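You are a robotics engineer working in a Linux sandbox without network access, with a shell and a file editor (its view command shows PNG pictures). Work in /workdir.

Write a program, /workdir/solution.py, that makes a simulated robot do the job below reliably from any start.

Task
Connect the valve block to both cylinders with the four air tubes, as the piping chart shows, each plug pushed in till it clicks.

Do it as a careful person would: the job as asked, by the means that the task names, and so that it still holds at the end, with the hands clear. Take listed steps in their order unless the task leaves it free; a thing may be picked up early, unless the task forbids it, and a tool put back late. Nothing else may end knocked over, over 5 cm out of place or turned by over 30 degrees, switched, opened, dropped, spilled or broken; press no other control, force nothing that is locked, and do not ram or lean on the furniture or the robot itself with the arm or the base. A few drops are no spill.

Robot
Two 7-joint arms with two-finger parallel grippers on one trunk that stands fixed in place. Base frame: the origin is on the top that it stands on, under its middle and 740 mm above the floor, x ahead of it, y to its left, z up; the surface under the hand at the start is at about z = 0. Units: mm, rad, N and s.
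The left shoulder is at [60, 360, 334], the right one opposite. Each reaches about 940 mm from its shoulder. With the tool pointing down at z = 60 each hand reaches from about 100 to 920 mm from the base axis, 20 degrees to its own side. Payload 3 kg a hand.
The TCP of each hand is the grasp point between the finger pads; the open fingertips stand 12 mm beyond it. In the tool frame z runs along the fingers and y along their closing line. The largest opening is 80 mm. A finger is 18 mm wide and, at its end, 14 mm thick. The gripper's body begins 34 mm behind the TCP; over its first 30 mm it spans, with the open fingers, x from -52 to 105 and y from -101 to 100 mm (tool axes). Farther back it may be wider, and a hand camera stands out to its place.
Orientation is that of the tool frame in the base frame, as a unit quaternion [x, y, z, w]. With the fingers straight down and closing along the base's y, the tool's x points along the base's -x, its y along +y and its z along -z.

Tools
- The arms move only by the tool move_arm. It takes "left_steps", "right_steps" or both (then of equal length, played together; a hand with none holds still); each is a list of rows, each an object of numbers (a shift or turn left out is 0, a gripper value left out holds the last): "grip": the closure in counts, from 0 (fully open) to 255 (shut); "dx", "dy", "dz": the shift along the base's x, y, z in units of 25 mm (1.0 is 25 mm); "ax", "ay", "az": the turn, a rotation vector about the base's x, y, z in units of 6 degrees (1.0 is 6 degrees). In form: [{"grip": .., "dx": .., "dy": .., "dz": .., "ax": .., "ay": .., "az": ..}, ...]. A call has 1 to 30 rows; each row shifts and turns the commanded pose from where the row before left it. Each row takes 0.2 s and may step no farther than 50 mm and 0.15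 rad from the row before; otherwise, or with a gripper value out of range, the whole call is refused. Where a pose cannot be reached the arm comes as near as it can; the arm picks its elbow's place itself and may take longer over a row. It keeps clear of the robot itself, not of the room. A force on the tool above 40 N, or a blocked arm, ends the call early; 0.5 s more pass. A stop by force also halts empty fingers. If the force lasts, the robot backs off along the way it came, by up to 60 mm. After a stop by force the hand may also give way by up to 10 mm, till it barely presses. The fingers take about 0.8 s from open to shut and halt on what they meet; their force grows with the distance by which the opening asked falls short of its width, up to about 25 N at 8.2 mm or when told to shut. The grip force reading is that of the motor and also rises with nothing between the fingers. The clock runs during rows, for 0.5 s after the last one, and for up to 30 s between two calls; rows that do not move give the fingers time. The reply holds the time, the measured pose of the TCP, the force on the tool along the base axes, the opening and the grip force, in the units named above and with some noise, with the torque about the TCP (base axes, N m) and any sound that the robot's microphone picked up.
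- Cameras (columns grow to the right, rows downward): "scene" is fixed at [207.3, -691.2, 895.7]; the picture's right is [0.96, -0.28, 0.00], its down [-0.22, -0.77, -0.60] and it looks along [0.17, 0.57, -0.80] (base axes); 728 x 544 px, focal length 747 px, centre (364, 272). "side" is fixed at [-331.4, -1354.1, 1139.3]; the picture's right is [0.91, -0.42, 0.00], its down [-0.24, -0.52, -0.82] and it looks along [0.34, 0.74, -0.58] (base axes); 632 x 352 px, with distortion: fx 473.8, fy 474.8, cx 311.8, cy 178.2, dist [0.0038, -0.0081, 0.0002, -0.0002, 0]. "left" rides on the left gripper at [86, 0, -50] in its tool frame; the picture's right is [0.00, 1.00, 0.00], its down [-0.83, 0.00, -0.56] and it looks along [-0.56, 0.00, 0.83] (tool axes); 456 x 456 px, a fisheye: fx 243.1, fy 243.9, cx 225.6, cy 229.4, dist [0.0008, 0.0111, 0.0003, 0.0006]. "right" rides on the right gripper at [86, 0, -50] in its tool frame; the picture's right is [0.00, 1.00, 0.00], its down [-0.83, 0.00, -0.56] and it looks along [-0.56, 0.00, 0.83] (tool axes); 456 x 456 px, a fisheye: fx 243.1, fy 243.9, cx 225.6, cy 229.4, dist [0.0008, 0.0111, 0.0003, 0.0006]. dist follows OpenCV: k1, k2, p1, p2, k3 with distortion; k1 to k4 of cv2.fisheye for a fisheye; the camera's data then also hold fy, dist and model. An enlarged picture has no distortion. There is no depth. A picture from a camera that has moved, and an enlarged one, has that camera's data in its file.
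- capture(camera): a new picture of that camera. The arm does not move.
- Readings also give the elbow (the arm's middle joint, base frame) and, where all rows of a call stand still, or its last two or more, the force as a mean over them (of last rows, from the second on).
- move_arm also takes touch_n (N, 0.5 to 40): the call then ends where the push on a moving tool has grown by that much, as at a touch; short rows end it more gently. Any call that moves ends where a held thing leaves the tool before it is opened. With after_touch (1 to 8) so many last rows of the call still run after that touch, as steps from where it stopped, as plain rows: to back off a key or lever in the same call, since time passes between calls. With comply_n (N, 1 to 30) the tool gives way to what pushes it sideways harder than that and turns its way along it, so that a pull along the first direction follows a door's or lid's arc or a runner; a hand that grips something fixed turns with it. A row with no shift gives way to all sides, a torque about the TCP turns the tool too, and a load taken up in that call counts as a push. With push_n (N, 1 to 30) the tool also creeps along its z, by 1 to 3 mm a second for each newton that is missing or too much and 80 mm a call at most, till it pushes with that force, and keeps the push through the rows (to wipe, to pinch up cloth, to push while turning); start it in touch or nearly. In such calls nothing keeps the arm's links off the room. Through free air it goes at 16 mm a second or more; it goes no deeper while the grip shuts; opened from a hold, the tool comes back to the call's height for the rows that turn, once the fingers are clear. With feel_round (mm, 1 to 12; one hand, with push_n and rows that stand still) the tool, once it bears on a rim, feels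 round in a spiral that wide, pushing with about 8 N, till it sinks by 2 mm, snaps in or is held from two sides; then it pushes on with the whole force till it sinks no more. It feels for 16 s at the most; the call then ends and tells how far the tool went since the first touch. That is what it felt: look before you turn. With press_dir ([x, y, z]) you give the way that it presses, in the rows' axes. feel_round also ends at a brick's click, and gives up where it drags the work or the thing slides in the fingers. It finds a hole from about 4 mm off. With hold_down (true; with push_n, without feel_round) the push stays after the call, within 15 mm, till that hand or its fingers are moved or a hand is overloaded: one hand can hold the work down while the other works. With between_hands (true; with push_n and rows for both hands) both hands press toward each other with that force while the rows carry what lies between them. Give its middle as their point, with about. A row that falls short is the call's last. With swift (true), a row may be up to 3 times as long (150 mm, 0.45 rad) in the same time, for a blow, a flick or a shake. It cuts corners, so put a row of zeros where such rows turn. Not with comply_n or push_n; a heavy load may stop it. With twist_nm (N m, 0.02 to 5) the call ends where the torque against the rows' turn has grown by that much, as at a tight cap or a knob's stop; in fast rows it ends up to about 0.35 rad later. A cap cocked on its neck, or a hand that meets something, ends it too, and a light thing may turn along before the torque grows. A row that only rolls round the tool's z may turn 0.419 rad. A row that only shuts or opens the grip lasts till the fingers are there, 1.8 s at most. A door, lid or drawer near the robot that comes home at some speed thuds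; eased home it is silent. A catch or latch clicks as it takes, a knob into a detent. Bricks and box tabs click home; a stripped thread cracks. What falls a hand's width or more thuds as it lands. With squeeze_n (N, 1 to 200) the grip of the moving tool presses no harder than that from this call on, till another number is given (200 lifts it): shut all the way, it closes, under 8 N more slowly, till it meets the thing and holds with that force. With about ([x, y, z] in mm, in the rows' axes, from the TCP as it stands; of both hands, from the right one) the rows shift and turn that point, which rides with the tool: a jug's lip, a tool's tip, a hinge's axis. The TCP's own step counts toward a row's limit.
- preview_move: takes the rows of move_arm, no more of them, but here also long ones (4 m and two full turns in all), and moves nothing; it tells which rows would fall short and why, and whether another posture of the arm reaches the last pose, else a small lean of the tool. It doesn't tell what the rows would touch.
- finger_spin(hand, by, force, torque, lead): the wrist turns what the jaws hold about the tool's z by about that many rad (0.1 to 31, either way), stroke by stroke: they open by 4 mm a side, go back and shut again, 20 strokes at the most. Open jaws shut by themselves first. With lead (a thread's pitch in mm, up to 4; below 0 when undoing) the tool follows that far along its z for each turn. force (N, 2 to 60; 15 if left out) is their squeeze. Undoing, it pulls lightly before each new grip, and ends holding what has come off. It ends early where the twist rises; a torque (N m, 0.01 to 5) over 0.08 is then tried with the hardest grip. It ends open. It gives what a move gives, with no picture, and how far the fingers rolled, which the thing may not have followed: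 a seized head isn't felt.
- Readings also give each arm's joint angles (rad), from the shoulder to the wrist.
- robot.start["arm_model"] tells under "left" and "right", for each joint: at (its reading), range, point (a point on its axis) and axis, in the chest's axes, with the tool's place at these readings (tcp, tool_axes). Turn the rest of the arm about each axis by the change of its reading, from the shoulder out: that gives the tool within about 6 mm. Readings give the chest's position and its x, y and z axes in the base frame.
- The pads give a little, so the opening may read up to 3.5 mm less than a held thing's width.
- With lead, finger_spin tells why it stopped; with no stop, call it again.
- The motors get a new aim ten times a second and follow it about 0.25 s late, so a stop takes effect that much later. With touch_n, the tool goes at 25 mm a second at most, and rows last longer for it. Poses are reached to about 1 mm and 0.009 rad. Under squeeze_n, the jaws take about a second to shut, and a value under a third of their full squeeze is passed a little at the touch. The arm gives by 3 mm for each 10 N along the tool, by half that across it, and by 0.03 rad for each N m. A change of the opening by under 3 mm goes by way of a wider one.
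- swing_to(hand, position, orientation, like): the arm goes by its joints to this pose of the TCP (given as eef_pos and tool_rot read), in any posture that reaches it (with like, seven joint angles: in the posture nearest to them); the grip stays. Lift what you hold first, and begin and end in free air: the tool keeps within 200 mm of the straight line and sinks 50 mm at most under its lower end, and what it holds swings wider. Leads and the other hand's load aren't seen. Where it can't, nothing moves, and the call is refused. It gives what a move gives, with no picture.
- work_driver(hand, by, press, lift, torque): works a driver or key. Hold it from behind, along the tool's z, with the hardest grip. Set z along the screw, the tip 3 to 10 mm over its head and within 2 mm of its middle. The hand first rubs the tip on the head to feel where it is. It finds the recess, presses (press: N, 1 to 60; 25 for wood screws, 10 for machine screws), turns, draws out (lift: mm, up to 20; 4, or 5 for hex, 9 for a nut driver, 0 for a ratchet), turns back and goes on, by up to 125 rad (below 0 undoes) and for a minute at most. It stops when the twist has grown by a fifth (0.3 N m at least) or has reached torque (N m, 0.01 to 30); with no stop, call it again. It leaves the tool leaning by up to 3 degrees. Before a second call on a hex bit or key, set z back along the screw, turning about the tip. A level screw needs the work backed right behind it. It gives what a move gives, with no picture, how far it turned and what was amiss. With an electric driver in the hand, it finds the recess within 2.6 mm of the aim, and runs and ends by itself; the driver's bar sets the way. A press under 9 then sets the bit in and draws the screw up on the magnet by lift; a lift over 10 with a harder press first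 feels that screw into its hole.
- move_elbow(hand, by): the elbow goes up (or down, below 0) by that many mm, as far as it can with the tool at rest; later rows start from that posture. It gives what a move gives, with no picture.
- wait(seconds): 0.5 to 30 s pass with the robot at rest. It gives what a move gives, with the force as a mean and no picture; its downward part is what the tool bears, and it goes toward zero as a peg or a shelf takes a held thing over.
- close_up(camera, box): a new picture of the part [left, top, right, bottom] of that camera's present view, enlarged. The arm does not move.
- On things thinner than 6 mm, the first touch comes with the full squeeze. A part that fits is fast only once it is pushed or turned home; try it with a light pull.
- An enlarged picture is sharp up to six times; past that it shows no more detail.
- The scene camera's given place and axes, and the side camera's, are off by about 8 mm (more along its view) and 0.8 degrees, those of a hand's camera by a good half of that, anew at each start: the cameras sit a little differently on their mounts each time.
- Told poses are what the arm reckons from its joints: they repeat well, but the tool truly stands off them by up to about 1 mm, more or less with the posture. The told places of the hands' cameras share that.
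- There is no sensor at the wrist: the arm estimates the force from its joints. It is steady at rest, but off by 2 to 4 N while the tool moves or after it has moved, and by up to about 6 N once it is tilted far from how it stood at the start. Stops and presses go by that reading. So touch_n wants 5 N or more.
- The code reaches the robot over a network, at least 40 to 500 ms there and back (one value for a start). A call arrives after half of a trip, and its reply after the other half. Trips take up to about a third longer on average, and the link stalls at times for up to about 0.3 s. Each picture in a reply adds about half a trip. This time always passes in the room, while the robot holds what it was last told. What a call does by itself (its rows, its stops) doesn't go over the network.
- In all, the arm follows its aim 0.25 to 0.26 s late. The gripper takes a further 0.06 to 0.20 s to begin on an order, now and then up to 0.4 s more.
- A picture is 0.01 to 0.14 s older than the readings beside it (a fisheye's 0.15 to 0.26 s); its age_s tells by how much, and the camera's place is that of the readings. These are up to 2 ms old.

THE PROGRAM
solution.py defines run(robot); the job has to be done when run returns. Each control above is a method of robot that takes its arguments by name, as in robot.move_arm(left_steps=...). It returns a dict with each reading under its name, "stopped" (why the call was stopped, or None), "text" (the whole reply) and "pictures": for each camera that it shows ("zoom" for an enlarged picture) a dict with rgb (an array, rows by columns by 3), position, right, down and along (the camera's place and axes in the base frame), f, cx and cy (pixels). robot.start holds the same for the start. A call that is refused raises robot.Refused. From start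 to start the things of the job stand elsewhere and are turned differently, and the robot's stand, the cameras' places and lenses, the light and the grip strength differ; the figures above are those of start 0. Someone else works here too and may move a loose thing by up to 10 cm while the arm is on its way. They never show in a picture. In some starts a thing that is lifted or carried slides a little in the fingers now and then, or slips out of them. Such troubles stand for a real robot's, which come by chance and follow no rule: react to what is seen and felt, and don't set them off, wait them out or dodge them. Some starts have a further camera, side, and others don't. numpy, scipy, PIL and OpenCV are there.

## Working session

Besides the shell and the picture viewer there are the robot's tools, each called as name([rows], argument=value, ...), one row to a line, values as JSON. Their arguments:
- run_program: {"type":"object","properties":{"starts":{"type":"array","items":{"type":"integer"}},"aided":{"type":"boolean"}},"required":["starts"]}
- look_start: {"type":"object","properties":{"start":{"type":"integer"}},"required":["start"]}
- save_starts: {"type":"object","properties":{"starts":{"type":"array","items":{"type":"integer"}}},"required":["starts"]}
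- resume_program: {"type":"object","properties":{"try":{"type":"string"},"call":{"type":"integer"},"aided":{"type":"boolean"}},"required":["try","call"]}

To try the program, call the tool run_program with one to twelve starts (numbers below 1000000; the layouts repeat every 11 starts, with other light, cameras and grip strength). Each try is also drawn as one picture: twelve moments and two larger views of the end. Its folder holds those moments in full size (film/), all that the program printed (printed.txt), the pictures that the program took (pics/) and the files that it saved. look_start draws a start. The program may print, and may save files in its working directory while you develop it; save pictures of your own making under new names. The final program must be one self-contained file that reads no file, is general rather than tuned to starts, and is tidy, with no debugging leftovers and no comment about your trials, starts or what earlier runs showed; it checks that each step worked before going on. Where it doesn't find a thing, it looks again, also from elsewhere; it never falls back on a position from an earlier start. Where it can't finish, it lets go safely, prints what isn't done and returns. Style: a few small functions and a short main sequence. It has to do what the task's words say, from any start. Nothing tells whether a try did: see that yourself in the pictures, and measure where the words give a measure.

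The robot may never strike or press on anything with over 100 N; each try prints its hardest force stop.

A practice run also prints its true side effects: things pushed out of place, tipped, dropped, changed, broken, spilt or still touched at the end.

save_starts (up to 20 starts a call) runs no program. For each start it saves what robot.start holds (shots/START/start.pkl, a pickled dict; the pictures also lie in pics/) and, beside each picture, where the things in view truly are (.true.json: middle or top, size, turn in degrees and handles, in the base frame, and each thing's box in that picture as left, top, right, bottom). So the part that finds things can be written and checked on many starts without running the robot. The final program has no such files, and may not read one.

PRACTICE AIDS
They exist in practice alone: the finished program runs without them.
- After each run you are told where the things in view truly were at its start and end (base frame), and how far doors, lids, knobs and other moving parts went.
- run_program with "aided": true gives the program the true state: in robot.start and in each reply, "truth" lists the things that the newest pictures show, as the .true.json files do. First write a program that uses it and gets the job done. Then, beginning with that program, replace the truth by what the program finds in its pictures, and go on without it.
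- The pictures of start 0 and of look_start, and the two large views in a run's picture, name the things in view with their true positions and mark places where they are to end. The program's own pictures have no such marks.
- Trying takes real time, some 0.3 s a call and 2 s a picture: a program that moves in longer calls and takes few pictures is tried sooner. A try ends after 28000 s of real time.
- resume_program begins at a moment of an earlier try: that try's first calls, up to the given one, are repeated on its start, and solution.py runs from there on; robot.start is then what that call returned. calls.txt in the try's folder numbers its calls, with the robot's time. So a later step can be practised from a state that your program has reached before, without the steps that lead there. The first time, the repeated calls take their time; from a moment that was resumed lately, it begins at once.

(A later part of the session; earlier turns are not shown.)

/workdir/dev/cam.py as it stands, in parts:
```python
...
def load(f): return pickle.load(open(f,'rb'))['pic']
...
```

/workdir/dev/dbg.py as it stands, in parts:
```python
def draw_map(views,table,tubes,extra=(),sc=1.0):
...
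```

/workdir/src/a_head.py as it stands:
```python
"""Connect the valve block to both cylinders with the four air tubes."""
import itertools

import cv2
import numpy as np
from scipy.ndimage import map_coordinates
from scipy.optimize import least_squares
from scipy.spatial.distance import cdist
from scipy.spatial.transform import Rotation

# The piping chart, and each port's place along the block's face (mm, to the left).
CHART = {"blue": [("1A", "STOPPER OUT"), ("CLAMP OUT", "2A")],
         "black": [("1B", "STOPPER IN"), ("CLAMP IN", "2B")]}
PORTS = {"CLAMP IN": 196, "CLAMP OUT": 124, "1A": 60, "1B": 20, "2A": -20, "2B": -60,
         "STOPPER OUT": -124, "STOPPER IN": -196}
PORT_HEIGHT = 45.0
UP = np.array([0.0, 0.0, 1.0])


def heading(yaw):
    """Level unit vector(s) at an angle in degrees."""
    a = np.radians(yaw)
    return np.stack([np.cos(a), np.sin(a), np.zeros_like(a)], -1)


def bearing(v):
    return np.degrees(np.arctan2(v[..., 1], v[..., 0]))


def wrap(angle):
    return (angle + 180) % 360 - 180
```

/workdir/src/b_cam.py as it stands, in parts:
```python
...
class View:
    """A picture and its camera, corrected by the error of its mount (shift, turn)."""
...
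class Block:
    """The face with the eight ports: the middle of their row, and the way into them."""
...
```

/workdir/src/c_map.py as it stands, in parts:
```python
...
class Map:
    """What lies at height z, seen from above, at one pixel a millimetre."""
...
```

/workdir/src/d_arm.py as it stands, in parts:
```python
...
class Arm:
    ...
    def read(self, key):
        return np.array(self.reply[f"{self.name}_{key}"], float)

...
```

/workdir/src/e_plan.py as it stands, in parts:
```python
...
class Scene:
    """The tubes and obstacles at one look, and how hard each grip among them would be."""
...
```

```bash
cd /workdir; cat src/f_act.py dev/dbg.py dev/wrap.py
```

```text
# ---------------------------------------------------------------- doing the moves

HOVER, CARRY = 130.0, 115.0
SURVEY = ([25, 75, 225, 275], [127, 75, 327, 275], [226, 75, 426, 275])


def way_to(grip):
    return [pose([max(grip[0], 190), grip[1], 200], *grip[3:]), raised(grip, HOVER)]


def way_to_port(grip, block, port):
    ready = at_port(block, port, 48)
    return [raised(grip, CARRY), pose([max(grip[0], 180), grip[1], CARRY], *grip[3:]),
            raised(ready, CARRY), ready]


def way_across(hold, put):
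    overhang = min(hold.index, LAST - hold.index) * TUBE_LENGTH / LAST
    height = np.clip(30 + 0.8 * overhang, 80, 180)
    return [raised(hold.grip, height), raised(put, height), put]


class Job:
    def __init__(self, robot):
        self.arms = {1: Arm(robot, "left"), -1: Arm(robot, "right")}
        self.arm = None
        self.plugged = {}       # port: colour of the tube in it
        self.setbacks = []      # (side, pose, weight) of grips that were out of reach or failed
        self.chance = np.random.default_rng(0)

    def get_ready(self):
        """Lift the hands, then find the block with each hand's camera."""
        for arm in self.arms.values():
            arm.go(pose([*arm.pose()[:2] - [60, 0], 420], 0, 0))
        self.arms[-1].park()
        return all(self.locate_block(side) for side in (1, -1))

    def use(self, side):
        if self.arm is not self.arms[side]:
            if self.arm:
                self.arm.park()
            self.arm = self.arms[side]
            self.arm.swing(LOOK, LOOK_JOINTS)
        return self.arm

    def locate_block(self, side):
        arm = self.use(side)
        for aside in (0, -60, 60):
            arm.go(LOOK + [0, aside, 0, 0, 0])
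            pictures = [arm.picture()]
            block = find_block(View(pictures[0]))
            if block:
                x, y = min(block.middle[0] - 75, 300), block.middle[1] / 2
                for place in ([x - 20, y, 190, 0, 0], [x, y + 70, 130, -35, 0],
                              [x, y, 110, 0, PITCH], [x, y - 70, 130, 35, 0]):
                    arm.go(np.array(place))
                    pictures.append(arm.picture())
                self.stand_back()
                fit = calibrate(pictures, block)
                if fit:
                    arm.block, arm.mount = fit
                    return True
        return False

    def stand_back(self):
        arm = self.arm
        here = arm.pose()
        arm.go(*way_to(here)[::-1], LOOK)
        arm.swing(LOOK, LOOK_JOINTS)

    def survey(self, aside=0):
        arm = self.arm
        arm.go(LOOK + [0, aside, 0, 0, 0])
        views = [View(arm.picture(box), arm.mount) for box in SURVEY]
        table = Map(views, arm.block, 6, (-60, -500), (arm.block.middle[0] + 30, 380))
        return Scene(table, arm.block, self.plugged, self.setbacks)

    def first_in_reach(self, moves, way):
        """The first of these moves whose whole way one arm can go, with that arm at hand."""
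        for move in moves[:25]:
            hold, goal = move[1:]
            arm = self.use(hold.side)
            if not arm.can_reach(*way_to(hold.grip), hold.grip):
                self.setbacks.append((hold.side, hold.grip, 10))
            elif arm.can_reach(*way_to(hold.grip), hold.grip, *way(hold, goal)):
                return hold, goal
        return None

    def aim(self, hold):
        """Hover over a hold and look again. Gives the grip, or None if the tube isn't there."""
        arm, tube = self.arm, hold.tube
        arm.go(*way_to(hold.grip))
        arm.grip(hold.opening)
        spot = tube.points[hold.index] if not hold.end else hold.grip[:3] * [1, 1, 0] + 7 * UP
        u, v = np.clip(View(arm.picture(), arm.mount).pixel(spot), 100, 355).astype(int).tolist()
        view = View(arm.picture([u - 100, v - 100, u + 100, v + 100]), arm.mount)
        near = Map([view], arm.block, spot[2], spot[:2] - 75, spot[:2] + 75)
        if hold.end:
            ends = [e for e in near.plugs(tube.colour, near.open) if e.score > 0.35
                    and np.linalg.norm(e.rear - hold.end.rear) < 14 and abs(wrap(e.yaw - hold.end.yaw)) < 25]
            return on_plug(ends[0], hold.side) if ends else None
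        aside, turn = (a.reshape(-1, 1) for a in np.meshgrid(np.arange(-9, 9.1, 0.5), np.arange(-20, 21, 4)))
        yaws = tube.tangent(hold.index) + turn
        lines = (spot + aside[..., None] * heading(yaws + 90)
                 + np.arange(-10, 11, 2)[:, None] * heading(yaws))
        near.layers["soft"] = blur(near.layers[tube.colour], 2)
        fit = near.at("soft", lines).mean(1) - 0.005 * abs(aside[:, 0])
        if fit.max() < 0.4:
            return None
        return hold.grip + [*(lines[fit.argmax()].mean(0) - spot), 0, 0]

    def lower(self, grip):
        """Bring the fingers down to a grip. Gives whether they got there."""
        arm = self.arm
        if arm.go(raised(grip, 70)):
            return False
        on_top = grip[2] > on_table(grip, *grip[3:])[2] + 1
        arm.go(grip - [0, 0, 0 if on_top else 5, 0, 0], step=4, touch_n=7)
        if arm.pose()[2] > grip[2] + 1.5:
            arm.go(grip - [0, 0, 1, 0, 0], step=2, touch_n=8)
        if arm.pose()[2] > grip[2] + 2.5:
            return False
        arm.run([row(UP * (not on_top))])
        return True

    def take(self, hold):
        """Grip a hold. Gives whether the right thing is between the fingers."""
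        grip = self.aim(hold)
        if grip is not None and self.lower(grip):
            low, high = (12, 17.5) if hold.end else (2.5, 8)
            if low < self.arm.grip(0) < high:
                hold.grip = self.arm.pose()
                return True
            self.arm.grip(hold.opening)
        self.setbacks.append((hold.side, hold.grip, 1.5))
        return False

    def holding(self, hold):
        return self.arm.read("opening") > (11 if hold.end else 2)

    def shift(self, hold, put):
        """Lay a tube down elsewhere."""
        if self.take(hold):
            *over, put = way_across(hold, put)
            if not self.arm.go(*over, step=20):
                self.arm.go(put, step=5, touch_n=8)
            self.arm.grip(hold.opening + 2)

    def sweep(self, hold, stop):
        """Rake a tube away from the block with the shut fingers."""
        arm = self.arm
        arm.go(*way_to(hold.grip))
        arm.grip(0)
        self.lower(hold.grip)
        if arm.pose()[2] < hold.grip[2] + 8:
            arm.go(raised(stop, arm.pose()[2]), step=5, touch_n=12)
        self.setbacks.append((hold.side, hold.grip, 1.5))

    def push_home(self, port):
        """Push the held plug into its port. Gives whether it clicked and holds."""
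        arm = self.arm
        home = at_port(arm.block, port, 13)
        arm.go(home, step=2, touch_n=22)
        clicked = arm.heard("snap")
        if not clicked and arm.block.local(arm.pose()[:3])[0] < -27:
            arm.run([row()] * 3, push_n=22, feel_round=6, press_dir=arm.block.inward.tolist())
            clicked = arm.heard("snap")
        if not clicked and arm.block.local(arm.pose()[:3])[0] > -27:
            clicked = bool(arm.run([row(-arm.block.inward)] * 6, touch_n=5)) and not arm.heard("pop")
        if clicked:
            arm.run([row(arm.block.inward)] * 6, touch_n=16)
        return clicked

    def plug_in(self, hold, port):
        arm = self.arm
        if not self.take(hold):
            return
        way = way_to_port(hold.grip, arm.block, port)
        stopped = arm.go(*way[:-1], step=25) or arm.go(way[-1], step=5, touch_n=12)
        if not stopped and self.holding(hold):
            arm.go(way[-1])
            if self.push_home(port):
                self.plugged[port] = hold.tube.colour
                arm.grip(PLUG_OPENING + 2)
                return
            arm.go(way[-1], step=5)
        if self.holding(hold):
            arm.go(*([raised(arm.pose(), CARRY)] + way[1::-1]), step=25)
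            arm.go(hold.grip + [0, 0, 2, 0, 0], step=5, touch_n=8)
        arm.grip(PLUG_OPENING + 2)

    def next_move(self, scene, stalls):
        """Do the most useful thing that this scene allows. Gives whether there was one."""
        limit = 2.0 + 0.7 * stalls
        stranded = scene.stranded() if stalls < 6 else []
        insertions = [m for m in scene.insertions(limit) if set(stranded) <= {m[1].tube} or m[0] < -50]
        to_port = lambda hold, port: way_to_port(hold.grip, self.arm.block, port) + [at_port(self.arm.block, port, 14)]
        move = self.first_in_reach(insertions, to_port)
        if move:
            return self.plug_in(*move) or True
        scene.known.clear()
        shifts = scene.shifts(limit + 1, self.chance)
        for moves, way, act in (([m for m in shifts if m[0] < -4], way_across, self.shift),
                                (scene.sweeps(scene.stranded()), lambda hold, stop: [stop], self.sweep),
                                (shifts, way_across, self.shift)):
            move = self.first_in_reach(moves, way)
            if move:
                return act(*move) or True
        return False


def run(robot):
    job = Job(robot)
    if not job.get_ready():
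        print("Not done: the valve block was not found.")
        return
    stalls = 0
    for _ in range(40):
        scene = job.survey()
        if len(job.plugged) == len(PORTS):
            break
        before = len(job.plugged)
        job.next_move(scene, stalls // 2)
        job.stand_back()
        stalls = 0 if len(job.plugged) > before else stalls + 1
    print("plugged", len(job.plugged))
def draw_map(views,table,tubes,extra=(),sc=1.0):
    G=table.points; im=np.zeros(G.shape,np.float32); best=np.zeros(G.shape[:2])
    for v in views:
        rgb,ins=v.sample(G); m=ins>best; im[m]=rgb[m]; best[m]=ins[m]
    im=np.ascontiguousarray(np.clip(im*(150/max(60,np.median(im[best>0].mean(-1))))**0.7,0,255).astype(np.uint8)[::-1,::-1,::-1])
    H,W=im.shape[:2]
    if sc!=1: im=cv2.resize(im,None,fx=sc,fy=sc,interpolation=cv2.INTER_CUBIC)
    def px(p):
        q=np.asarray(p,float)[...,:2]-table.low
        return np.round(np.stack([(W-0.5-q[...,1])*sc-0.5,(H-0.5-q[...,0])*sc-0.5],-1)).astype(np.int32)
    cols=[(0,255,255),(0,255,0),(255,0,255),(0,0,255)]
    for k,t in enumerate(tubes):
        cv2.polylines(im,[px(table.eye.onto(t.points,table.z))],False,cols[k%4],1)
        for e in t.ends:
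            if e:
                r=table.eye.onto(e.rear,table.z)
                u,n=heading(e.yaw),heading(e.yaw+90)
                cv2.polylines(im,[px(np.array([r-9*n,r+9*n,r+9*n+32*u,r+48*u,r-9*n+32*u]))],True,cols[k%4],1)
                cv2.putText(im,'%.2f'%e.score,tuple(int(a) for a in px(r)+[0,-12]),0,0.4,cols[k%4],1)
    for poly in extra: cv2.polylines(im,[px(np.array(poly))],False,(255,255,255),1)
    return im

# ===== practice-only wrapper =====
import pickle,time,traceback
np.set_printoptions(precision=1,suppress=True,linewidth=200)
_log=open('log.txt','a'); _n=[0]; _J=[None]
def log(*a):
    j=_J[0]; t=j.arm.reply['time_s'] if j and j.arm else 0
    print('%6.1f'%t,*a,file=_log,flush=True)
def _wrap(cls,name,post=None,pre=None):
    f=getattr(cls,name)
    def g(self,*a,**k):
        if pre: pre(self,*a,**k)
        r=f(self,*a,**k)
        if post: post(self,r,*a,**k)
        return r
    setattr(cls,name,g)
_last={}
_mapinit=Map.__init__
def _mi(self,views,*a): _mapinit(self,views,*a); self.views=views; _last['map']=self
Map.__init__=_mi
def _nm(t): return '%s%s'%(t.colour[:3],_last['scene'].tubes.index(t) if t in _last['scene'].tubes else '?')
def _pic(self,box=None):
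    r=self.robot.capture(camera=self.name) if box is None else self.robot.close_up(camera=self.name,box=box)
    _last['truth']=r.get('truth'); return r['pictures'][self.name if box is None else 'zoom']
Arm.picture=_pic
def _survey(self,sc,*a,**k):
    _n[0]+=1; _last['scene']=sc
    cv2.imwrite('m%02d.jpg'%_n[0],draw_map(sc.table.views,sc.table,sc.tubes))
    pickle.dump(dict(pics=[v.picture for v in sc.table.views],mount=self.arm.mount,block=self.arm.block.pose,plugged=dict(self.plugged),truth=_last['truth'],setbacks=list(self.setbacks)),open('m%02d.pkl'%_n[0],'wb'))
    log('#%d'%_n[0],self.arm.name,'cpu %.0f'%time.process_time(),' | '.join(_nm(t)+' '+' '.join('-' if not e else e.port or '(%d,%d,%d;%.1f)'%(*e.rear[:2],e.yaw,e.score) for e in t.ends) for t in sc.tubes))
_wrap(Job,'survey',_survey)
_wrap(Job,'get_ready',pre=lambda s:_J.__setitem__(0,s))
_wrap(Job,'locate_block',lambda s,r,side:log('block',side,r and s.arm.block.pose))
for _k in ('shift','sweep','plug_in'):
    _wrap(Job,_k,pre=lambda s,h,g,_k=_k:log('  ',_k.upper(),_nm(h.tube),h.index,s.arm.name,h.grip,'->',g))
def _aim(s,r,h):
    m=_last['map']; ex=[]
    if r is not None:
        u,n=heading(r[3]),heading(r[3]+90); w=h.opening/2
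        ex=[[r[:3]+a*u+sg*b*n for a,b in ((-6,w),(12,w),(12,w+14),(-6,w+14),(-6,w))] for sg in (1,-1)]
    cv2.imwrite('a%02d.jpg'%_n[0],draw_map(m.views,m,[],ex,2.5))
    pickle.dump(dict(pics=[v.picture for v in m.views],mount=s.arm.mount,block=s.arm.block.pose,truth=_last['truth'],grip=h.grip,colour=h.tube.colour,end=h.end and (h.end.rear,h.end.yaw)),open('a%02d.pkl'%_n[0],'wb'))
    log('     aim',None if r is None else r-h.grip)
_wrap(Job,'aim',_aim)
_wrap(Job,'lower',lambda s,r,g:r or log('     lower failed',s.arm.pose(),g))
def _hand(s,tag):
    if not INHAND: return
    a=s.arm; pic=a.picture([176,280,276,380]); p=a.pose()
    cv2.imwrite('%s%02d.jpg'%(tag,_n[0]),pic['rgb'][::-1,::-1,::-1])
    T=[t for t in _last['truth'] or [] if 'tube plug' in t['name']]; rel=None
    if T:
        t=min(T,key=lambda t:np.linalg.norm(np.array(t['centre'])-p[:3])); d=np.array(t['centre'])-p[:3]
        rel=(np.array([d@heading(p[3]),d@heading(p[3]+90),d[2]]),t.get('tilt'))
    pickle.dump(dict(pic=pic,mount=a.mount,pose=p,rel=rel,block=a.block.pose),open('%s%02d.pkl'%(tag,_n[0]),'wb'))
    log('     inhand',tag,rel)
def _take(s,r,h):
    log('     take',r,'op',s.arm.read('opening'),'z %.1f'%s.arm.pose()[2])
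    if r and h.end: _hand(s,'g')
_wrap(Job,'take',_take)
_wrap(Job,'push_home',lambda s,r,p:log('     push_home',p,r,s.arm.block.local(s.arm.pose()[:3])),pre=lambda s,p:_hand(s,'p'))
def _run(s,r,rows,**k):
    h=s.reply.get('heard')
    if h or (r and 'as much as was asked' not in r): log('       heard',h,'stop',r and r[:110],s.pose(),k)
_wrap(Arm,'run',_run)
_wrap(Arm,'can_reach',lambda s,r,*p:r or log('     unreachable',s.name,len(p),p[2],p[-1]))
_main=run
def run(robot):
    try: _main(robot)
    except Exception:
        log(traceback.format_exc()); raise
```

```bash
cd /workdir; ls runs | tail -8; ls runs/015_start7 | head -20; cat mont.py; cat dev/t_plan.py; ls v | tail -20
```

```text
013_start4
013_start5
013_start6
013_start7
014_start7
015_start10
015_start4
015_start7
a01.jpg
a01.pkl
a02.jpg
a02.pkl
a03.jpg
a03.pkl
a04.jpg
a04.pkl
a05.jpg
a05.pkl
a06.jpg
a06.pkl
a07.jpg
a07.pkl
a08.jpg
a08.pkl
a09.jpg
a09.pkl
a10.jpg
a10.pkl
import sys,cv2,numpy as np
out=sys.argv[1]; cols=int(sys.argv[2]); sc=float(sys.argv[3]); fs=sys.argv[4:]
ims=[]
for f in fs:
    i=cv2.imread(f)
    if i is None: print('missing',f); continue
    if i.shape[0]==i.shape[1]==456: i=cv2.rotate(i,cv2.ROTATE_180)
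    i=cv2.resize(i,None,fx=sc,fy=sc,interpolation=cv2.INTER_CUBIC if sc>1 else cv2.INTER_AREA)
    cv2.putText(i,f.split('/')[-1][:-4],(4,14),0,0.5,(0,255,255),1); ims.append(i)
H=max(i.shape[0] for i in ims);W=max(i.shape[1] for i in ims)
rows=(len(ims)+cols-1)//cols
M=np.zeros((rows*H,cols*W,3),np.uint8)
for k,i in enumerate(ims): M[k//cols*H:k//cols*H+i.shape[0],k%cols*W:k%cols*W+i.shape[1]]=i
cv2.imwrite(out,M)
import pickle,sys,time
exec(''.join(open(f).read() for f in ['src/a_head.py','src/b_cam.py','src/c_map.py','src/d_arm.py','src/e_plan.py','dev/dbg.py']))
np.set_printoptions(precision=0,suppress=True,linewidth=160)
def rd(i): return 'runs/011_start0' if i==0 else 'runs/012_start%d'%i
L=lambda f: pickle.load(open(f,'rb'))['pic']
cal=pickle.load(open('dev/cal.pkl','rb'))
for i in map(int,sys.argv[2:]):
    h=sys.argv[1]
    t=time.time()
    block=Block(cal[i,h][0])
    views=[View(L(rd(i)+'/%s_z%d.pkl'%(h,k)),cal[i,h][1]) for k in range(3)]
    sc=Scene(Map(views,block,6,(-60,-500),(350,380)),block,{},[])
    nm=lambda t:'%s%d'%(t.colour[:3],sc.tubes.index(t))
    print(i,'tubes',[(nm(t),[e and e.rear[:2].astype(int).tolist() for e in t.ends]) for t in sc.tubes],'stranded',[nm(t) for t in sc.stranded()],'diff %.1f'%sc.difficulty(sc.tubes))
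    for c,hd,p in sc.insertions(2.5)[:2]: print('   ins %.1f'%c,nm(hd.tube),hd.side,hd.grip,p)
    for c,hd,p in sc.shifts(2.5,np.random.default_rng(0))[:1]: print('   shift %.1f'%c,nm(hd.tube),hd.index,hd.side,hd.grip,p)
    for c,hd,p in sc.sweeps(sc.stranded())[:1]: print('   sweep %.1f'%c,nm(hd.tube),hd.index,hd.side,hd.grip,p)
    print('   %.1fs'%(time.time()-t))
a.png
b.png
l.png
m.png
o.png
sc0.png
sc1.png
sc2.png
```

View /workdir/start0/pics/000_scene.png

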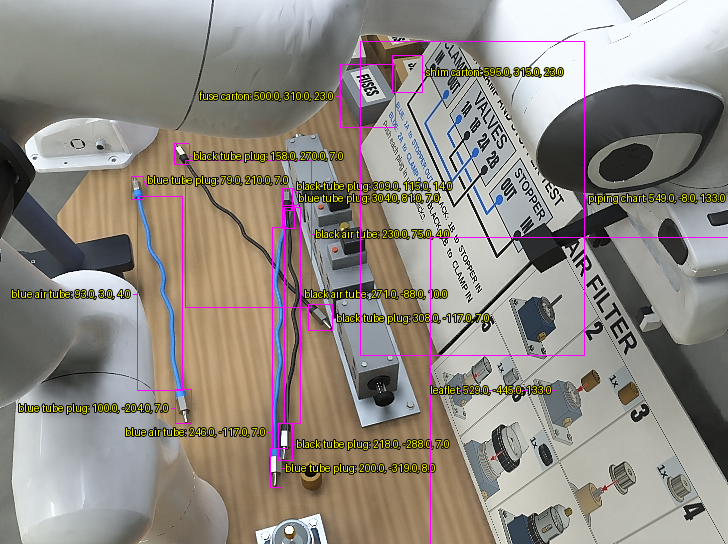

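```bash
cd /workdir; cat > dev/t_map.py <<'EOF'
import pickle,sys,time
exec(''.join(open(f).read() for f in ['src/a_head.py','src/b_cam.py','src/c_map.py','src/d_arm.py','src/e_plan.py','dev/dbg.py']))
def rd(i): return 'runs/011_start0' if i==0 else 'runs/012_start%d'%i
L=lambda f: pickle.load(open(f,'rb'))['pic']
cal=pickle.load(open('dev/cal.pkl','rb'))
for i in map(int,sys.argv[2:]):
    h=sys.argv[1]
    block=Block(cal[i,h][0])
    views=[View(L(rd(i)+'/%s_z%d.pkl'%(h,k)),cal[i,h][1]) for k in range(3)]
    t=time.time()
    sc=Scene(Map(views,block,6,(-60,-500),(350,380)),block,{},[])
    print(i,time.time()-t)
    cv2.imwrite('v/L%d.png'%i,draw_map(views,sc.table,sc.tubes))
EOF
python dev/t_map.py l 0 1 2 3 4 5 6 7 8 9 10; python mont.py v/a.png 2 0.9 v/L{0,1,2,3,4,5}.png;  python mont.py v/b.png 2 0.9 v/L{6,7,8,9,10}.png
```

```text
0 4.337910890579224
1 4.6401207447052
2 5.968363046646118
3 6.109071254730225
4 5.183744430541992
5 6.147711515426636
6 4.722622871398926
7 4.390857458114624
8 4.672752857208252
9 4.533230781555176
10 5.12614893913269
```

View /workdir/v/a.png

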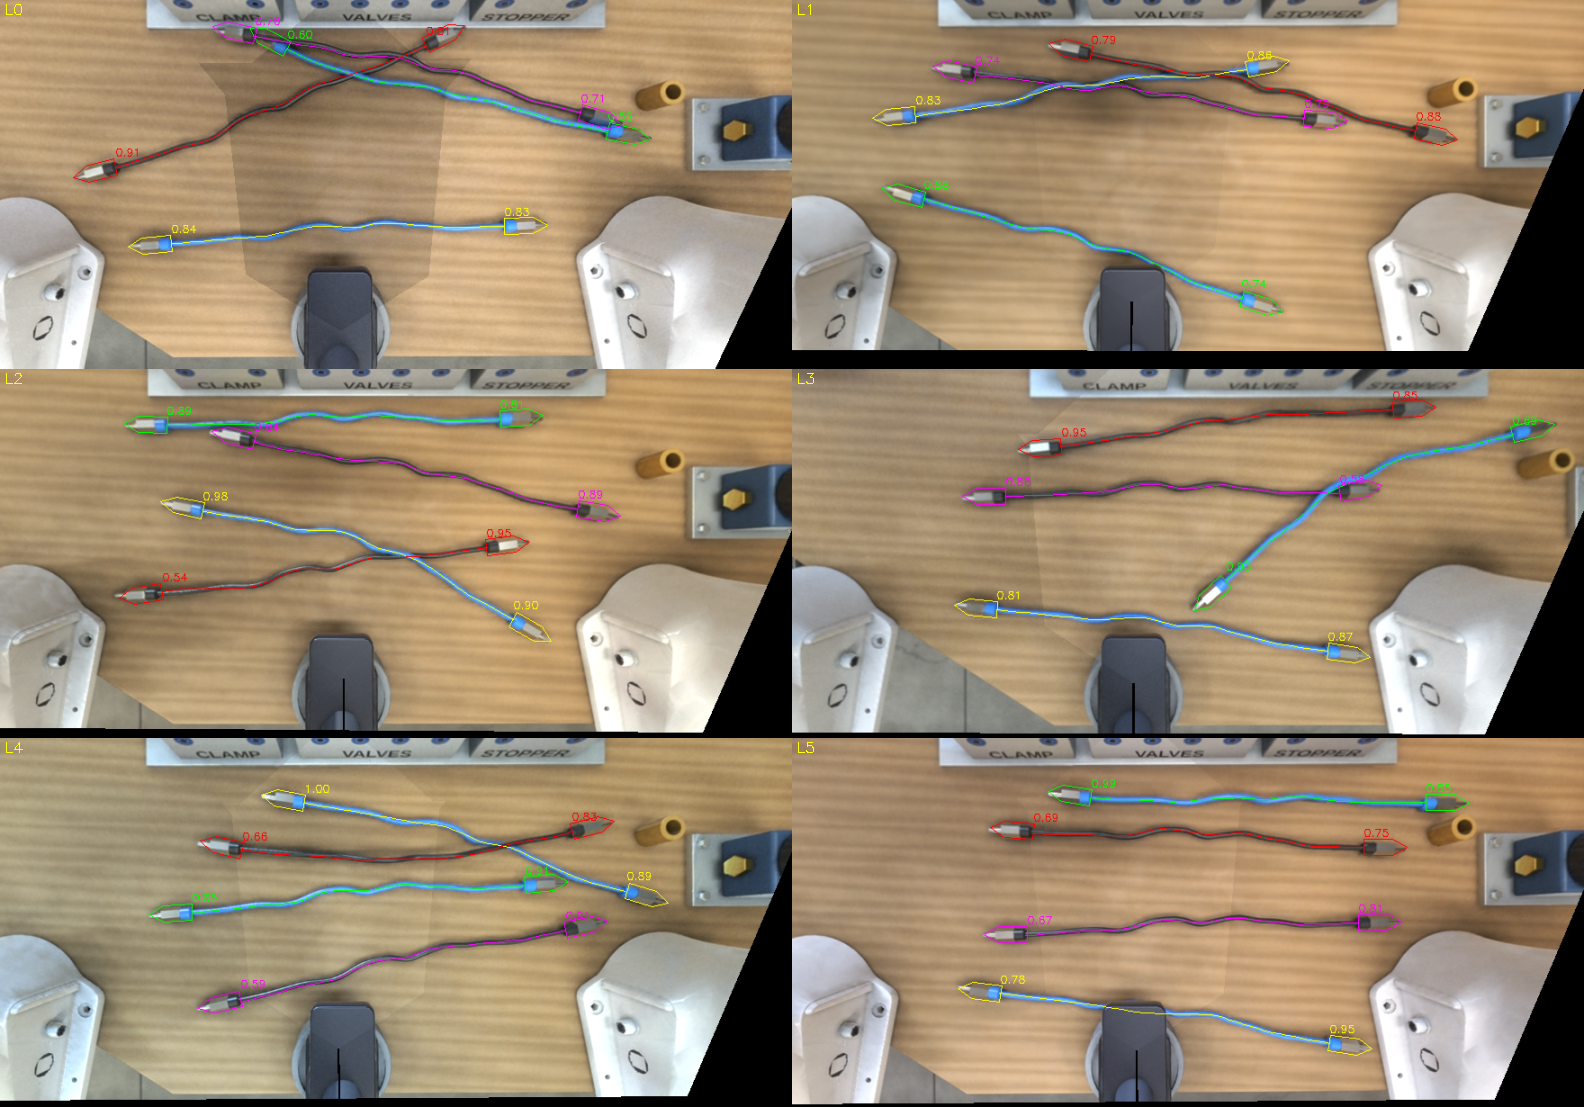

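View /workdir/v/b.png

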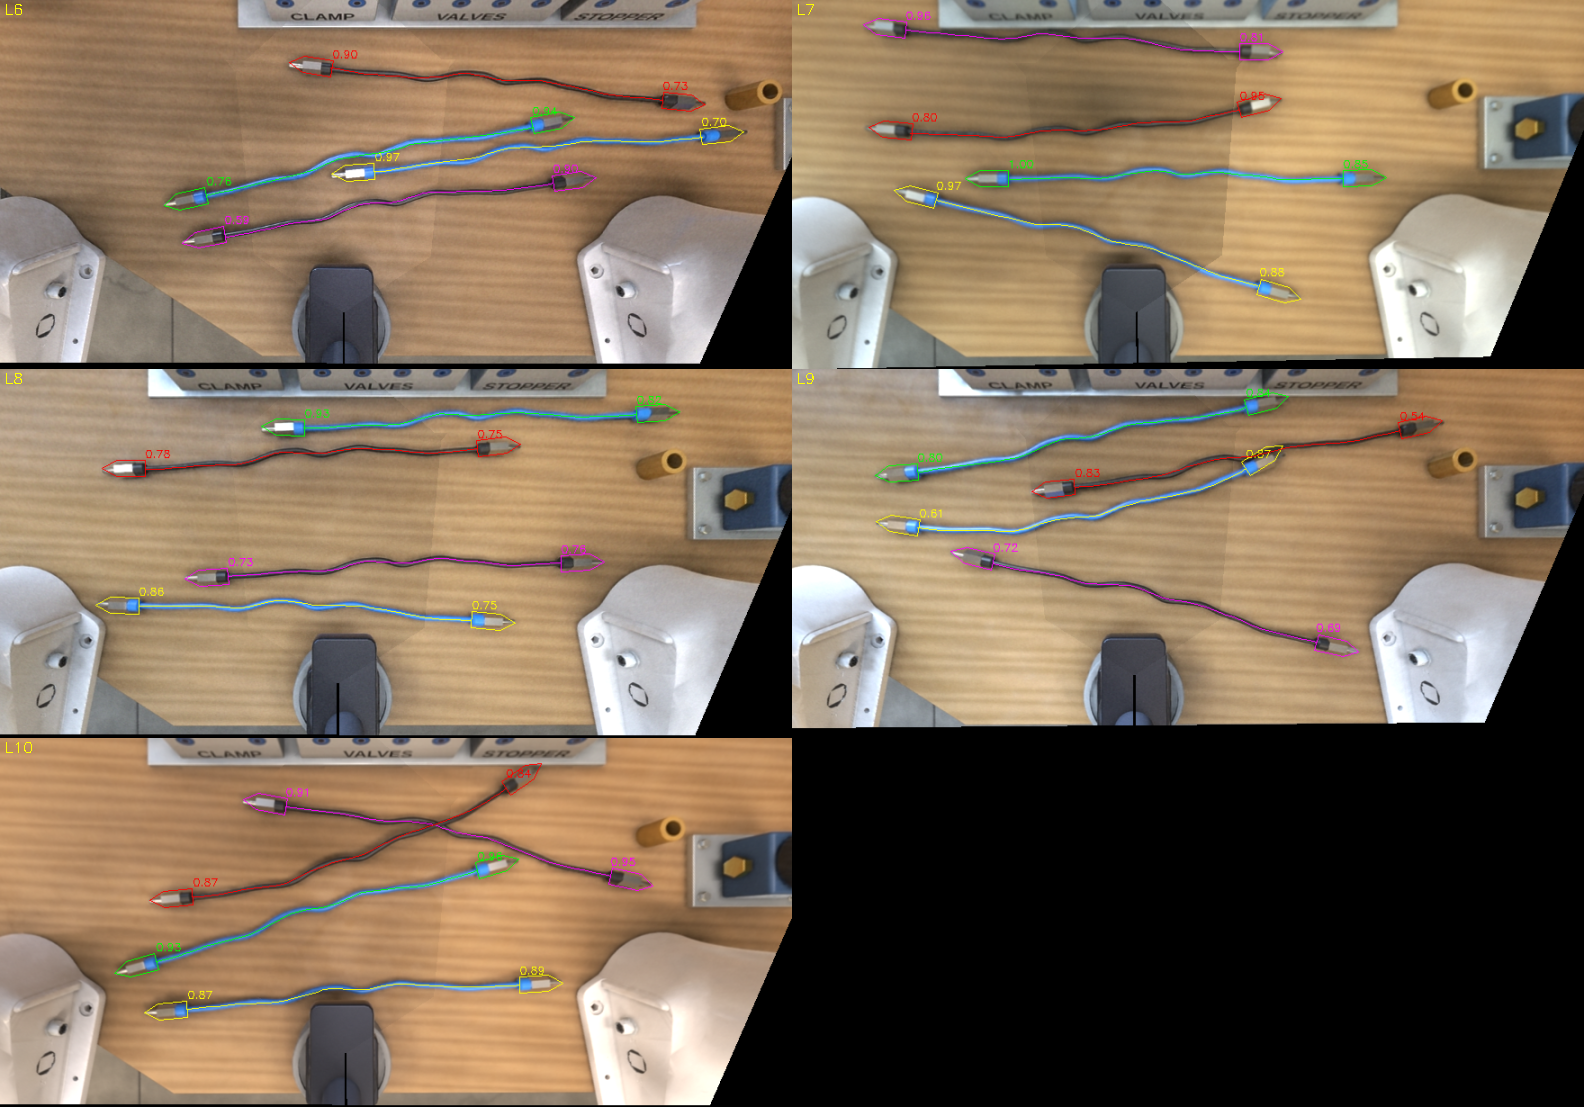

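```bash
cd /workdir; cut -c1-200 runs/015_start10/log.txt | head -120; python mont.py v/a.png 2 0.9 runs/015_start10/m0{1,2,3,4,5,6,7,8}.jpg
```

```text
  27.7 block 1 [325.7 -40.3  44.6   0.2]
  56.1 block -1 [325.2 -39.9  45.6   0.3]
  57.9 #1 right cpu 9 blu0 (74,-198,-87;0.8) (46,171,95;0.8) | blu1 (99,206,105;0.8) (202,-151,-74;0.9) | bla2 (196,-300,-102;0.9) (273,62,80;0.8) | bla3 (294,-183,-55;0.8) (171,168,95;0.7)
  57.9    PLUG_IN blu1 0 right [ 96.3 218.9  15.7 105.9  20. ] -> CLAMP OUT
  72.9      aim [ 0.3 -0.   0.   0.5  0. ]
  80.1        heard None stop stopped in row 15 (right hand): the force on the tool passed its limit at 40 N (the readings are from after th [ 96.6 218.5  14.7 106.4  20.2] {'touch_n': 7}
  82.7      take True op 14.8 z 15.7
  82.7      inhand g (array([ 8.1,  0.5, -8.7]), 90)
  93.8      inhand p (array([ 8.4, -0.4, -9. ]), 90)
  99.1        heard snap stop None [307.7  84.1  54.2   0.5  19.6] {'touch_n': 22}
 101.3      push_home CLAMP OUT True [-15.5 124.1  53.3]
 104.5        heard None stop stopped in row 2 (right hand): the force on the tool passed its limit at 40 N (the readings are from after the [311.4  83.   76.3   0.7  19.3] {}
 108.7 #2 right cpu 14 blu0 CLAMP OUT (186,-199,-61;0.9) | blu1 (74,-197,-88;0.7) (46,169,93;0.7) | bla2 (273,63,80;0.9) (195,-300,-102;0.9) | bla3 (171,168,95;0.7) (293,-183,-56;0.8)
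 124.8    PLUG_IN blu1 0 left [  75.3 -210.1   15.7  -88.6   20. ] -> STOPPER OUT
 132.4      aim [-0.1  0.6  0.   2.4  0. ]
 142.1      take True op 14.8 z 15.4
 142.1      inhand g (array([ 9.7,  0.2, -8.4]), 90)
 153.0      inhand p (array([10.5, -0.3, -8.9]), 90)
 158.2        heard snap stop None [ 307.3 -164.2   53.2   -0.1   19.8] {'touch_n': 22}
 160.4      push_home STOPPER OUT True [ -16.  -123.8   53.5]
 168.7 #3 left cpu 18 blu0 CLAMP OUT (187,-199,-61;0.9) | blu1 STOPPER OUT (60,89,110;0.8) | bla2 (273,61,80;0.9) (196,-300,-103;0.9) | bla3 (173,165,95;0.8) (279,-163,-56;0.5)
 183.9    PLUG_IN bla3 0 right [171.7 178.   15.7  95.9  20. ] -> CLAMP IN
 190.8      aim [-1.1 -0.7  0.  -0.9  0. ]
 200.6      take True op 14.8 z 15.7
 200.6      inhand g (array([10.4, -0. , -8.7]), 90)
 210.8      inhand p (array([11.2,  0.4, -8.5]), 90)
 216.2        heard snap stop None [306.5 156.   53.8   0.4  19.5] {'touch_n': 22}
 218.3      push_home CLAMP IN True [-15.6 196.4  52.7]
 229.8 #4 right cpu 23 blu0 CLAMP OUT (186,-200,-66;0.8) | blu1 STOPPER OUT (60,88,109;0.7) | bla2 CLAMP IN (254,-131,-53;0.8) | bla3 (195,-300,-102;0.9) (273,62,79;0.8)
 248.3    SHIFT blu0 42 left [ 174.2 -170.2   15.7  -70.3   20. ] -> [ 116.1 -154.8   18.7  -86.8   20. ]
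 254.2      aim [-0.5 -0.2  0.   0.   0. ]
 263.9      take True op 5.5 z 15.5
 280.6 #5 left cpu 29 blu0 STOPPER OUT (57,85,109;0.8) | blu1 CLAMP OUT (119,-186,-86;0.9) | bla2 CLAMP IN (253,-131,-53;0.9) | bla3 (196,-300,-102;0.9) (272,61,79;0.9)
 280.6    PLUG_IN blu1 46 left [ 120.4 -199.5   15.7  -86.4   20. ] -> 2A
 293.1      aim [-0.9  1.2  0.   1.1  0. ]
 300.4        heard None stop stopped in row 15 (left hand): the force on the tool passed its limit at 40 N (the readings are from after the [ 118.9 -198.1   14.6  -85.4   19.7] {'touch_n': 7}
 302.9      take True op 14.8 z 15.5
 302.9      inhand g (array([ 9.9,  0.3, -8.5]), 90)
 313.5      inhand p (array([ 9. , -0.5, -8.6]), 90)
 318.7        heard snap stop None [307.9 -60.   53.1   0.2  19.7] {'touch_n': 22}
 320.9      push_home 2A True [-15.8 -19.6  53.3]
 324.3        heard None stop stopped in row 3 (left hand): the force on the tool passed its limit at 40 N (the readings are from after the  [313.1 -60.3  89.9  -0.5  20. ] {}
 328.5 #6 left cpu 34 blu0 CLAMP OUT 2A | blu1 STOPPER OUT (66,99,133;0.7) | bla2 CLAMP IN (253,-131,-55;0.8) | bla3 (273,61,79;0.9) (196,-299,-103;1.0)
 328.5    SHIFT bla3 40 left [ 206.7 -254.4   15.7 -107.4   20. ] -> [ 180.6 -108.1   18.7 -118.7   20. ]
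 344.0      aim [-1.5  0.3  0.   0.   0. ]
 354.0      take True op 5.1 z 15.9
 372.4 #7 left cpu 40 blu0 CLAMP OUT 2A | blu1 STOPPER OUT (67,103,130;0.7) | bla2 CLAMP IN (283,-52,-15;0.7) | bla3 (158,-151,-126;0.9) (312,148,90;0.4)
 372.4      unreachable left 8 [ 151.  -161.6   15.7 -126.8   20. ] [ 312.3 -236.3   52.9    0.2   20. ]
 372.4    SHIFT bla3 0 left [ 151.  -161.6   15.7 -126.8   20. ] -> [ 154.1 -168.9   18.7 -116.4   20. ]
 389.0      aim [-1.6  1.5  0.  -2.1  0. ]
 398.9      take True op 14.8 z 15.6
 398.9      inhand g (array([10.7, -0.7, -8.6]), 90)
 415.4 #8 left cpu 48 blu0 CLAMP OUT 2A | blu1 STOPPER OUT (67,104,130;0.7) | bla2 (162,-159,-119;0.9) - | bla3 CLAMP IN (245,-53,-31;0.7)
 415.4      unreachable left 8 [ 156.2 -171.2   15.7 -120.    20. ] [ 312.3 -236.3   52.9    0.2   20. ]
 415.4    SHIFT bla2 0 left [ 156.2 -171.2   15.7 -120.    20. ] -> [ 147.  -129.6   18.7 -118.9   20. ]
 433.4      aim [-4.1 -1.9  0.  -1.2  0. ]
 443.4      take True op 14.8 z 15.6
 443.4      inhand g (array([ 7.3,  0.4, -8.6]), 90)
 460.6 #9 left cpu 55 blu0 CLAMP OUT 2A | blu1 STOPPER OUT (67,105,129;0.7) | bla2 CLAMP IN (260,-55,-26;0.5) | bla3 (156,-128,-130;0.9) -
 460.6      unreachable left 8 [ 147.9 -138.4   15.7 -130.2   20. ] [ 312.3 -236.3   52.9    0.2   20. ]
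 460.6    SHIFT bla2 36 left [198.2  -8.4  13.3 -46.7   0. ] -> [174.3 -70.4  16.3 -81.7   0. ]
 476.4      aim [-1.8 -1.7  0.   0.   0. ]
 486.4      take True op 5.1 z 13.4
 499.8        heard thud stop None [210.5   0.2 319.7   0.  -15.1] {}
 502.7 #10 left cpu 61 blu0 CLAMP OUT 2A | blu1 STOPPER OUT (80,112,122;0.8) | bla2 CLAMP IN (184,-134,-52;0.8) | bla3 (159,-128,-130;0.9) -
 502.7    PLUG_IN bla2 46 left [ 192.3 -145.2   15.7  -52.6   20. ] -> 2B
 513.8      aim [-0.1  0.2  0.   1.2  0. ]
 523.8      take True op 14.8 z 15.5
 523.8      inhand g (array([ 7. ,  0.2, -7.5]), 84)
 533.0      inhand p (array([ 7.1, -0.5, -7.9]), 85)
 540.4      push_home 2B False [-19.8 -59.5  53.2]
 559.3 #11 left cpu 65 blu0 CLAMP OUT 2A | blu1 STOPPER OUT (80,113,121;0.8) | bla2 (160,-128,-130;0.9) - | bla3 CLAMP IN (185,-133,-51;0.8)
 559.3    PLUG_IN bla3 46 left [ 193.2 -144.1   15.7  -51.5   20. ] -> 2B
 570.8      aim [-1.3  0.5  0.   0.3  0. ]
 580.7      take True op 14.8 z 15.6
 580.7      inhand g (array([ 6.4,  0.4, -7.6]), 84)
 589.9      inhand p (array([ 7. ,  0.3, -7.1]), 85)
 597.5      push_home 2B False [-19.7 -59.4  53.2]
 616.4 #12 left cpu 70 blu0 STOPPER OUT (80,112,121;0.8) | blu1 2A CLAMP OUT | bla2 CLAMP IN (184,-133,-51;0.8) | bla3 (159,-128,-129;0.9) -
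 616.4    PLUG_IN bla2 46 left [ 192.5 -143.7   15.7  -51.4   20. ] -> 2B
 629.4      aim [-0.9  0.4  0.   0.6  0. ]
 639.4      take True op 14.8 z 15.5
 639.4      inhand g (array([ 7.3,  0.3, -7.5]), 84)
 648.7      inhand p (array([ 7. , -0.1, -6.9]), 84)
 656.2      push_home 2B False [-18.1 -59.3  52.8]
 674.8 #13 left cpu 74 blu0 CLAMP OUT 2A | blu1 STOPPER OUT (80,113,121;0.8) | bla2 CLAMP IN (185,-132,-50;0.8) | bla3 (158,-130,-129;0.9) -
 674.8    PLUG_IN bla2 46 left [ 193.3 -142.6   15.7  -50.8   20. ] -> 2B
 686.2      aim [-0.5  0.1  0.   0.5  0. ]
 693.3        heard None stop stopped in row 15 (left hand): the force on the tool passed its limit at 40 N (the readings are from after the [ 192.4 -142.9   14.8  -50.2   20.2] {'touch_n': 7}
 695.9      take True op 14.8 z 15.4
 695.9      inhand g (array([ 6.9,  0.1, -7.4]), 84)
 705.3      inhand p (array([ 7. , -0.5, -6.9]), 84)
 712.7      push_home 2B False [-19.8 -59.7  52.8]
 731.5 #14 left cpu 79 blu0 STOPPER OUT (80,112,121;0.8) | blu1 2A CLAMP OUT | bla2 CLAMP IN (184,-132,-51;0.8) | bla3 (159,-129,-129;0.9) -
 731.5    PLUG_IN bla2 46 left [ 193.1 -142.4   15.7  -51.1   20. ] -> 2B
 743.9      aim [-1.   0.6  0.   0.7  0. ]
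 753.6      take True op 14.8 z 15.7
 753.6      inhand g (array([ 7.8,  0.3, -7.7]), 84)
 762.9      inhand p (array([ 7.6, -0.4, -6.9]), 84)
 768.2        heard snap stop None [ 309.4 -100.    52.4    0.3   19.9] {'touch_n': 22}
 770.3      push_home 2B True [-14.7 -59.4  52.2]
 773.6        heard None stop stopped in row 2 (left hand): the force on the tool passed its limit at 40 N (the readings are from after the  [312.5 -99.5  61.9  -0.1  19.8] {}
 777.9 #15 left cpu 83 blu0 CLAMP OUT 2A | blu1 STOPPER OUT (78,113,119;0.8) | bla2 2B CLAMP IN | bla3 (159,-128,-129;0.9) -
 777.9      unreachable left 8 [ 151.3 -138.9   15.7 -129.3   20. ] [ 312.3 -236.3   52.9    0.2   20. ]
 777.9    SHIFT bla3 0 left [ 151.3 -138.9   15.7 -129.3   20. ] -> [ 148.8 -130.6   18.7 -117.3   20. ]
 794.4      aim [-5.  -2.3  0.  -1.5  0. ]
 804.1      take True op 14.8 z 15.9
 804.1      inhand g (array([ 7.5,  0.2, -8.9]), 90)
 820.5 #16 left cpu 89 blu0 2A CLAMP OUT | blu1 STOPPER OUT (79,113,121;0.8) | bla2 2B CLAMP IN | bla3 (314,213,77;0.8) (159,-117,-116;0.9)
 820.5      unreachable left 8 [ 153.4 -128.8   15.7 -116.    20. ] [ 312.3 -236.3   52.9    0.2   20. ]
 820.5    SHIFT bla3 46 left [ 153.4 -128.8   15.7 -116.    20. ] -> [ 148.4 -172.5   18.7 -114.1   20. ]
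 837.6      aim [-1.5  0.8  0.  -1.5  0. ]
 847.5      take True op 14.8 z 15.5
 847.5      inhand g (array([11.1,  0.1, -8.5]), 90)
 864.2 #17 left cpu 98 blu0 CLAMP OUT 2A | blu1 STOPPER OUT (80,113,120;0.8) | bla2 CLAMP IN 2B | bla3 (154,-162,-109;0.9) (292,179,66;0.8)
 864.2      unreachable left 8 [ 150.4 -174.3   15.7 -109.8   20. ] [ 312.3 -236.3   52.9    0.2   20. ]
 864.2    SHIFT bla3 0 left [ 150.4 -174.3   15.7 -109.8   20. ] -> [ 156.1 -143.1   18.7 -113.    20. ]
 884.5      aim [-1.6  1.1  0.  -1.4  0. ]
 891.6        heard None stop stopped in row 15 (left hand): the force on the tool passed its limit at 40 N (the readings are from after the [ 149.  -172.2   14.7 -111.3   20. ] {'touch_n': 7}
 894.2      take True op 14.8 z 15.4
```

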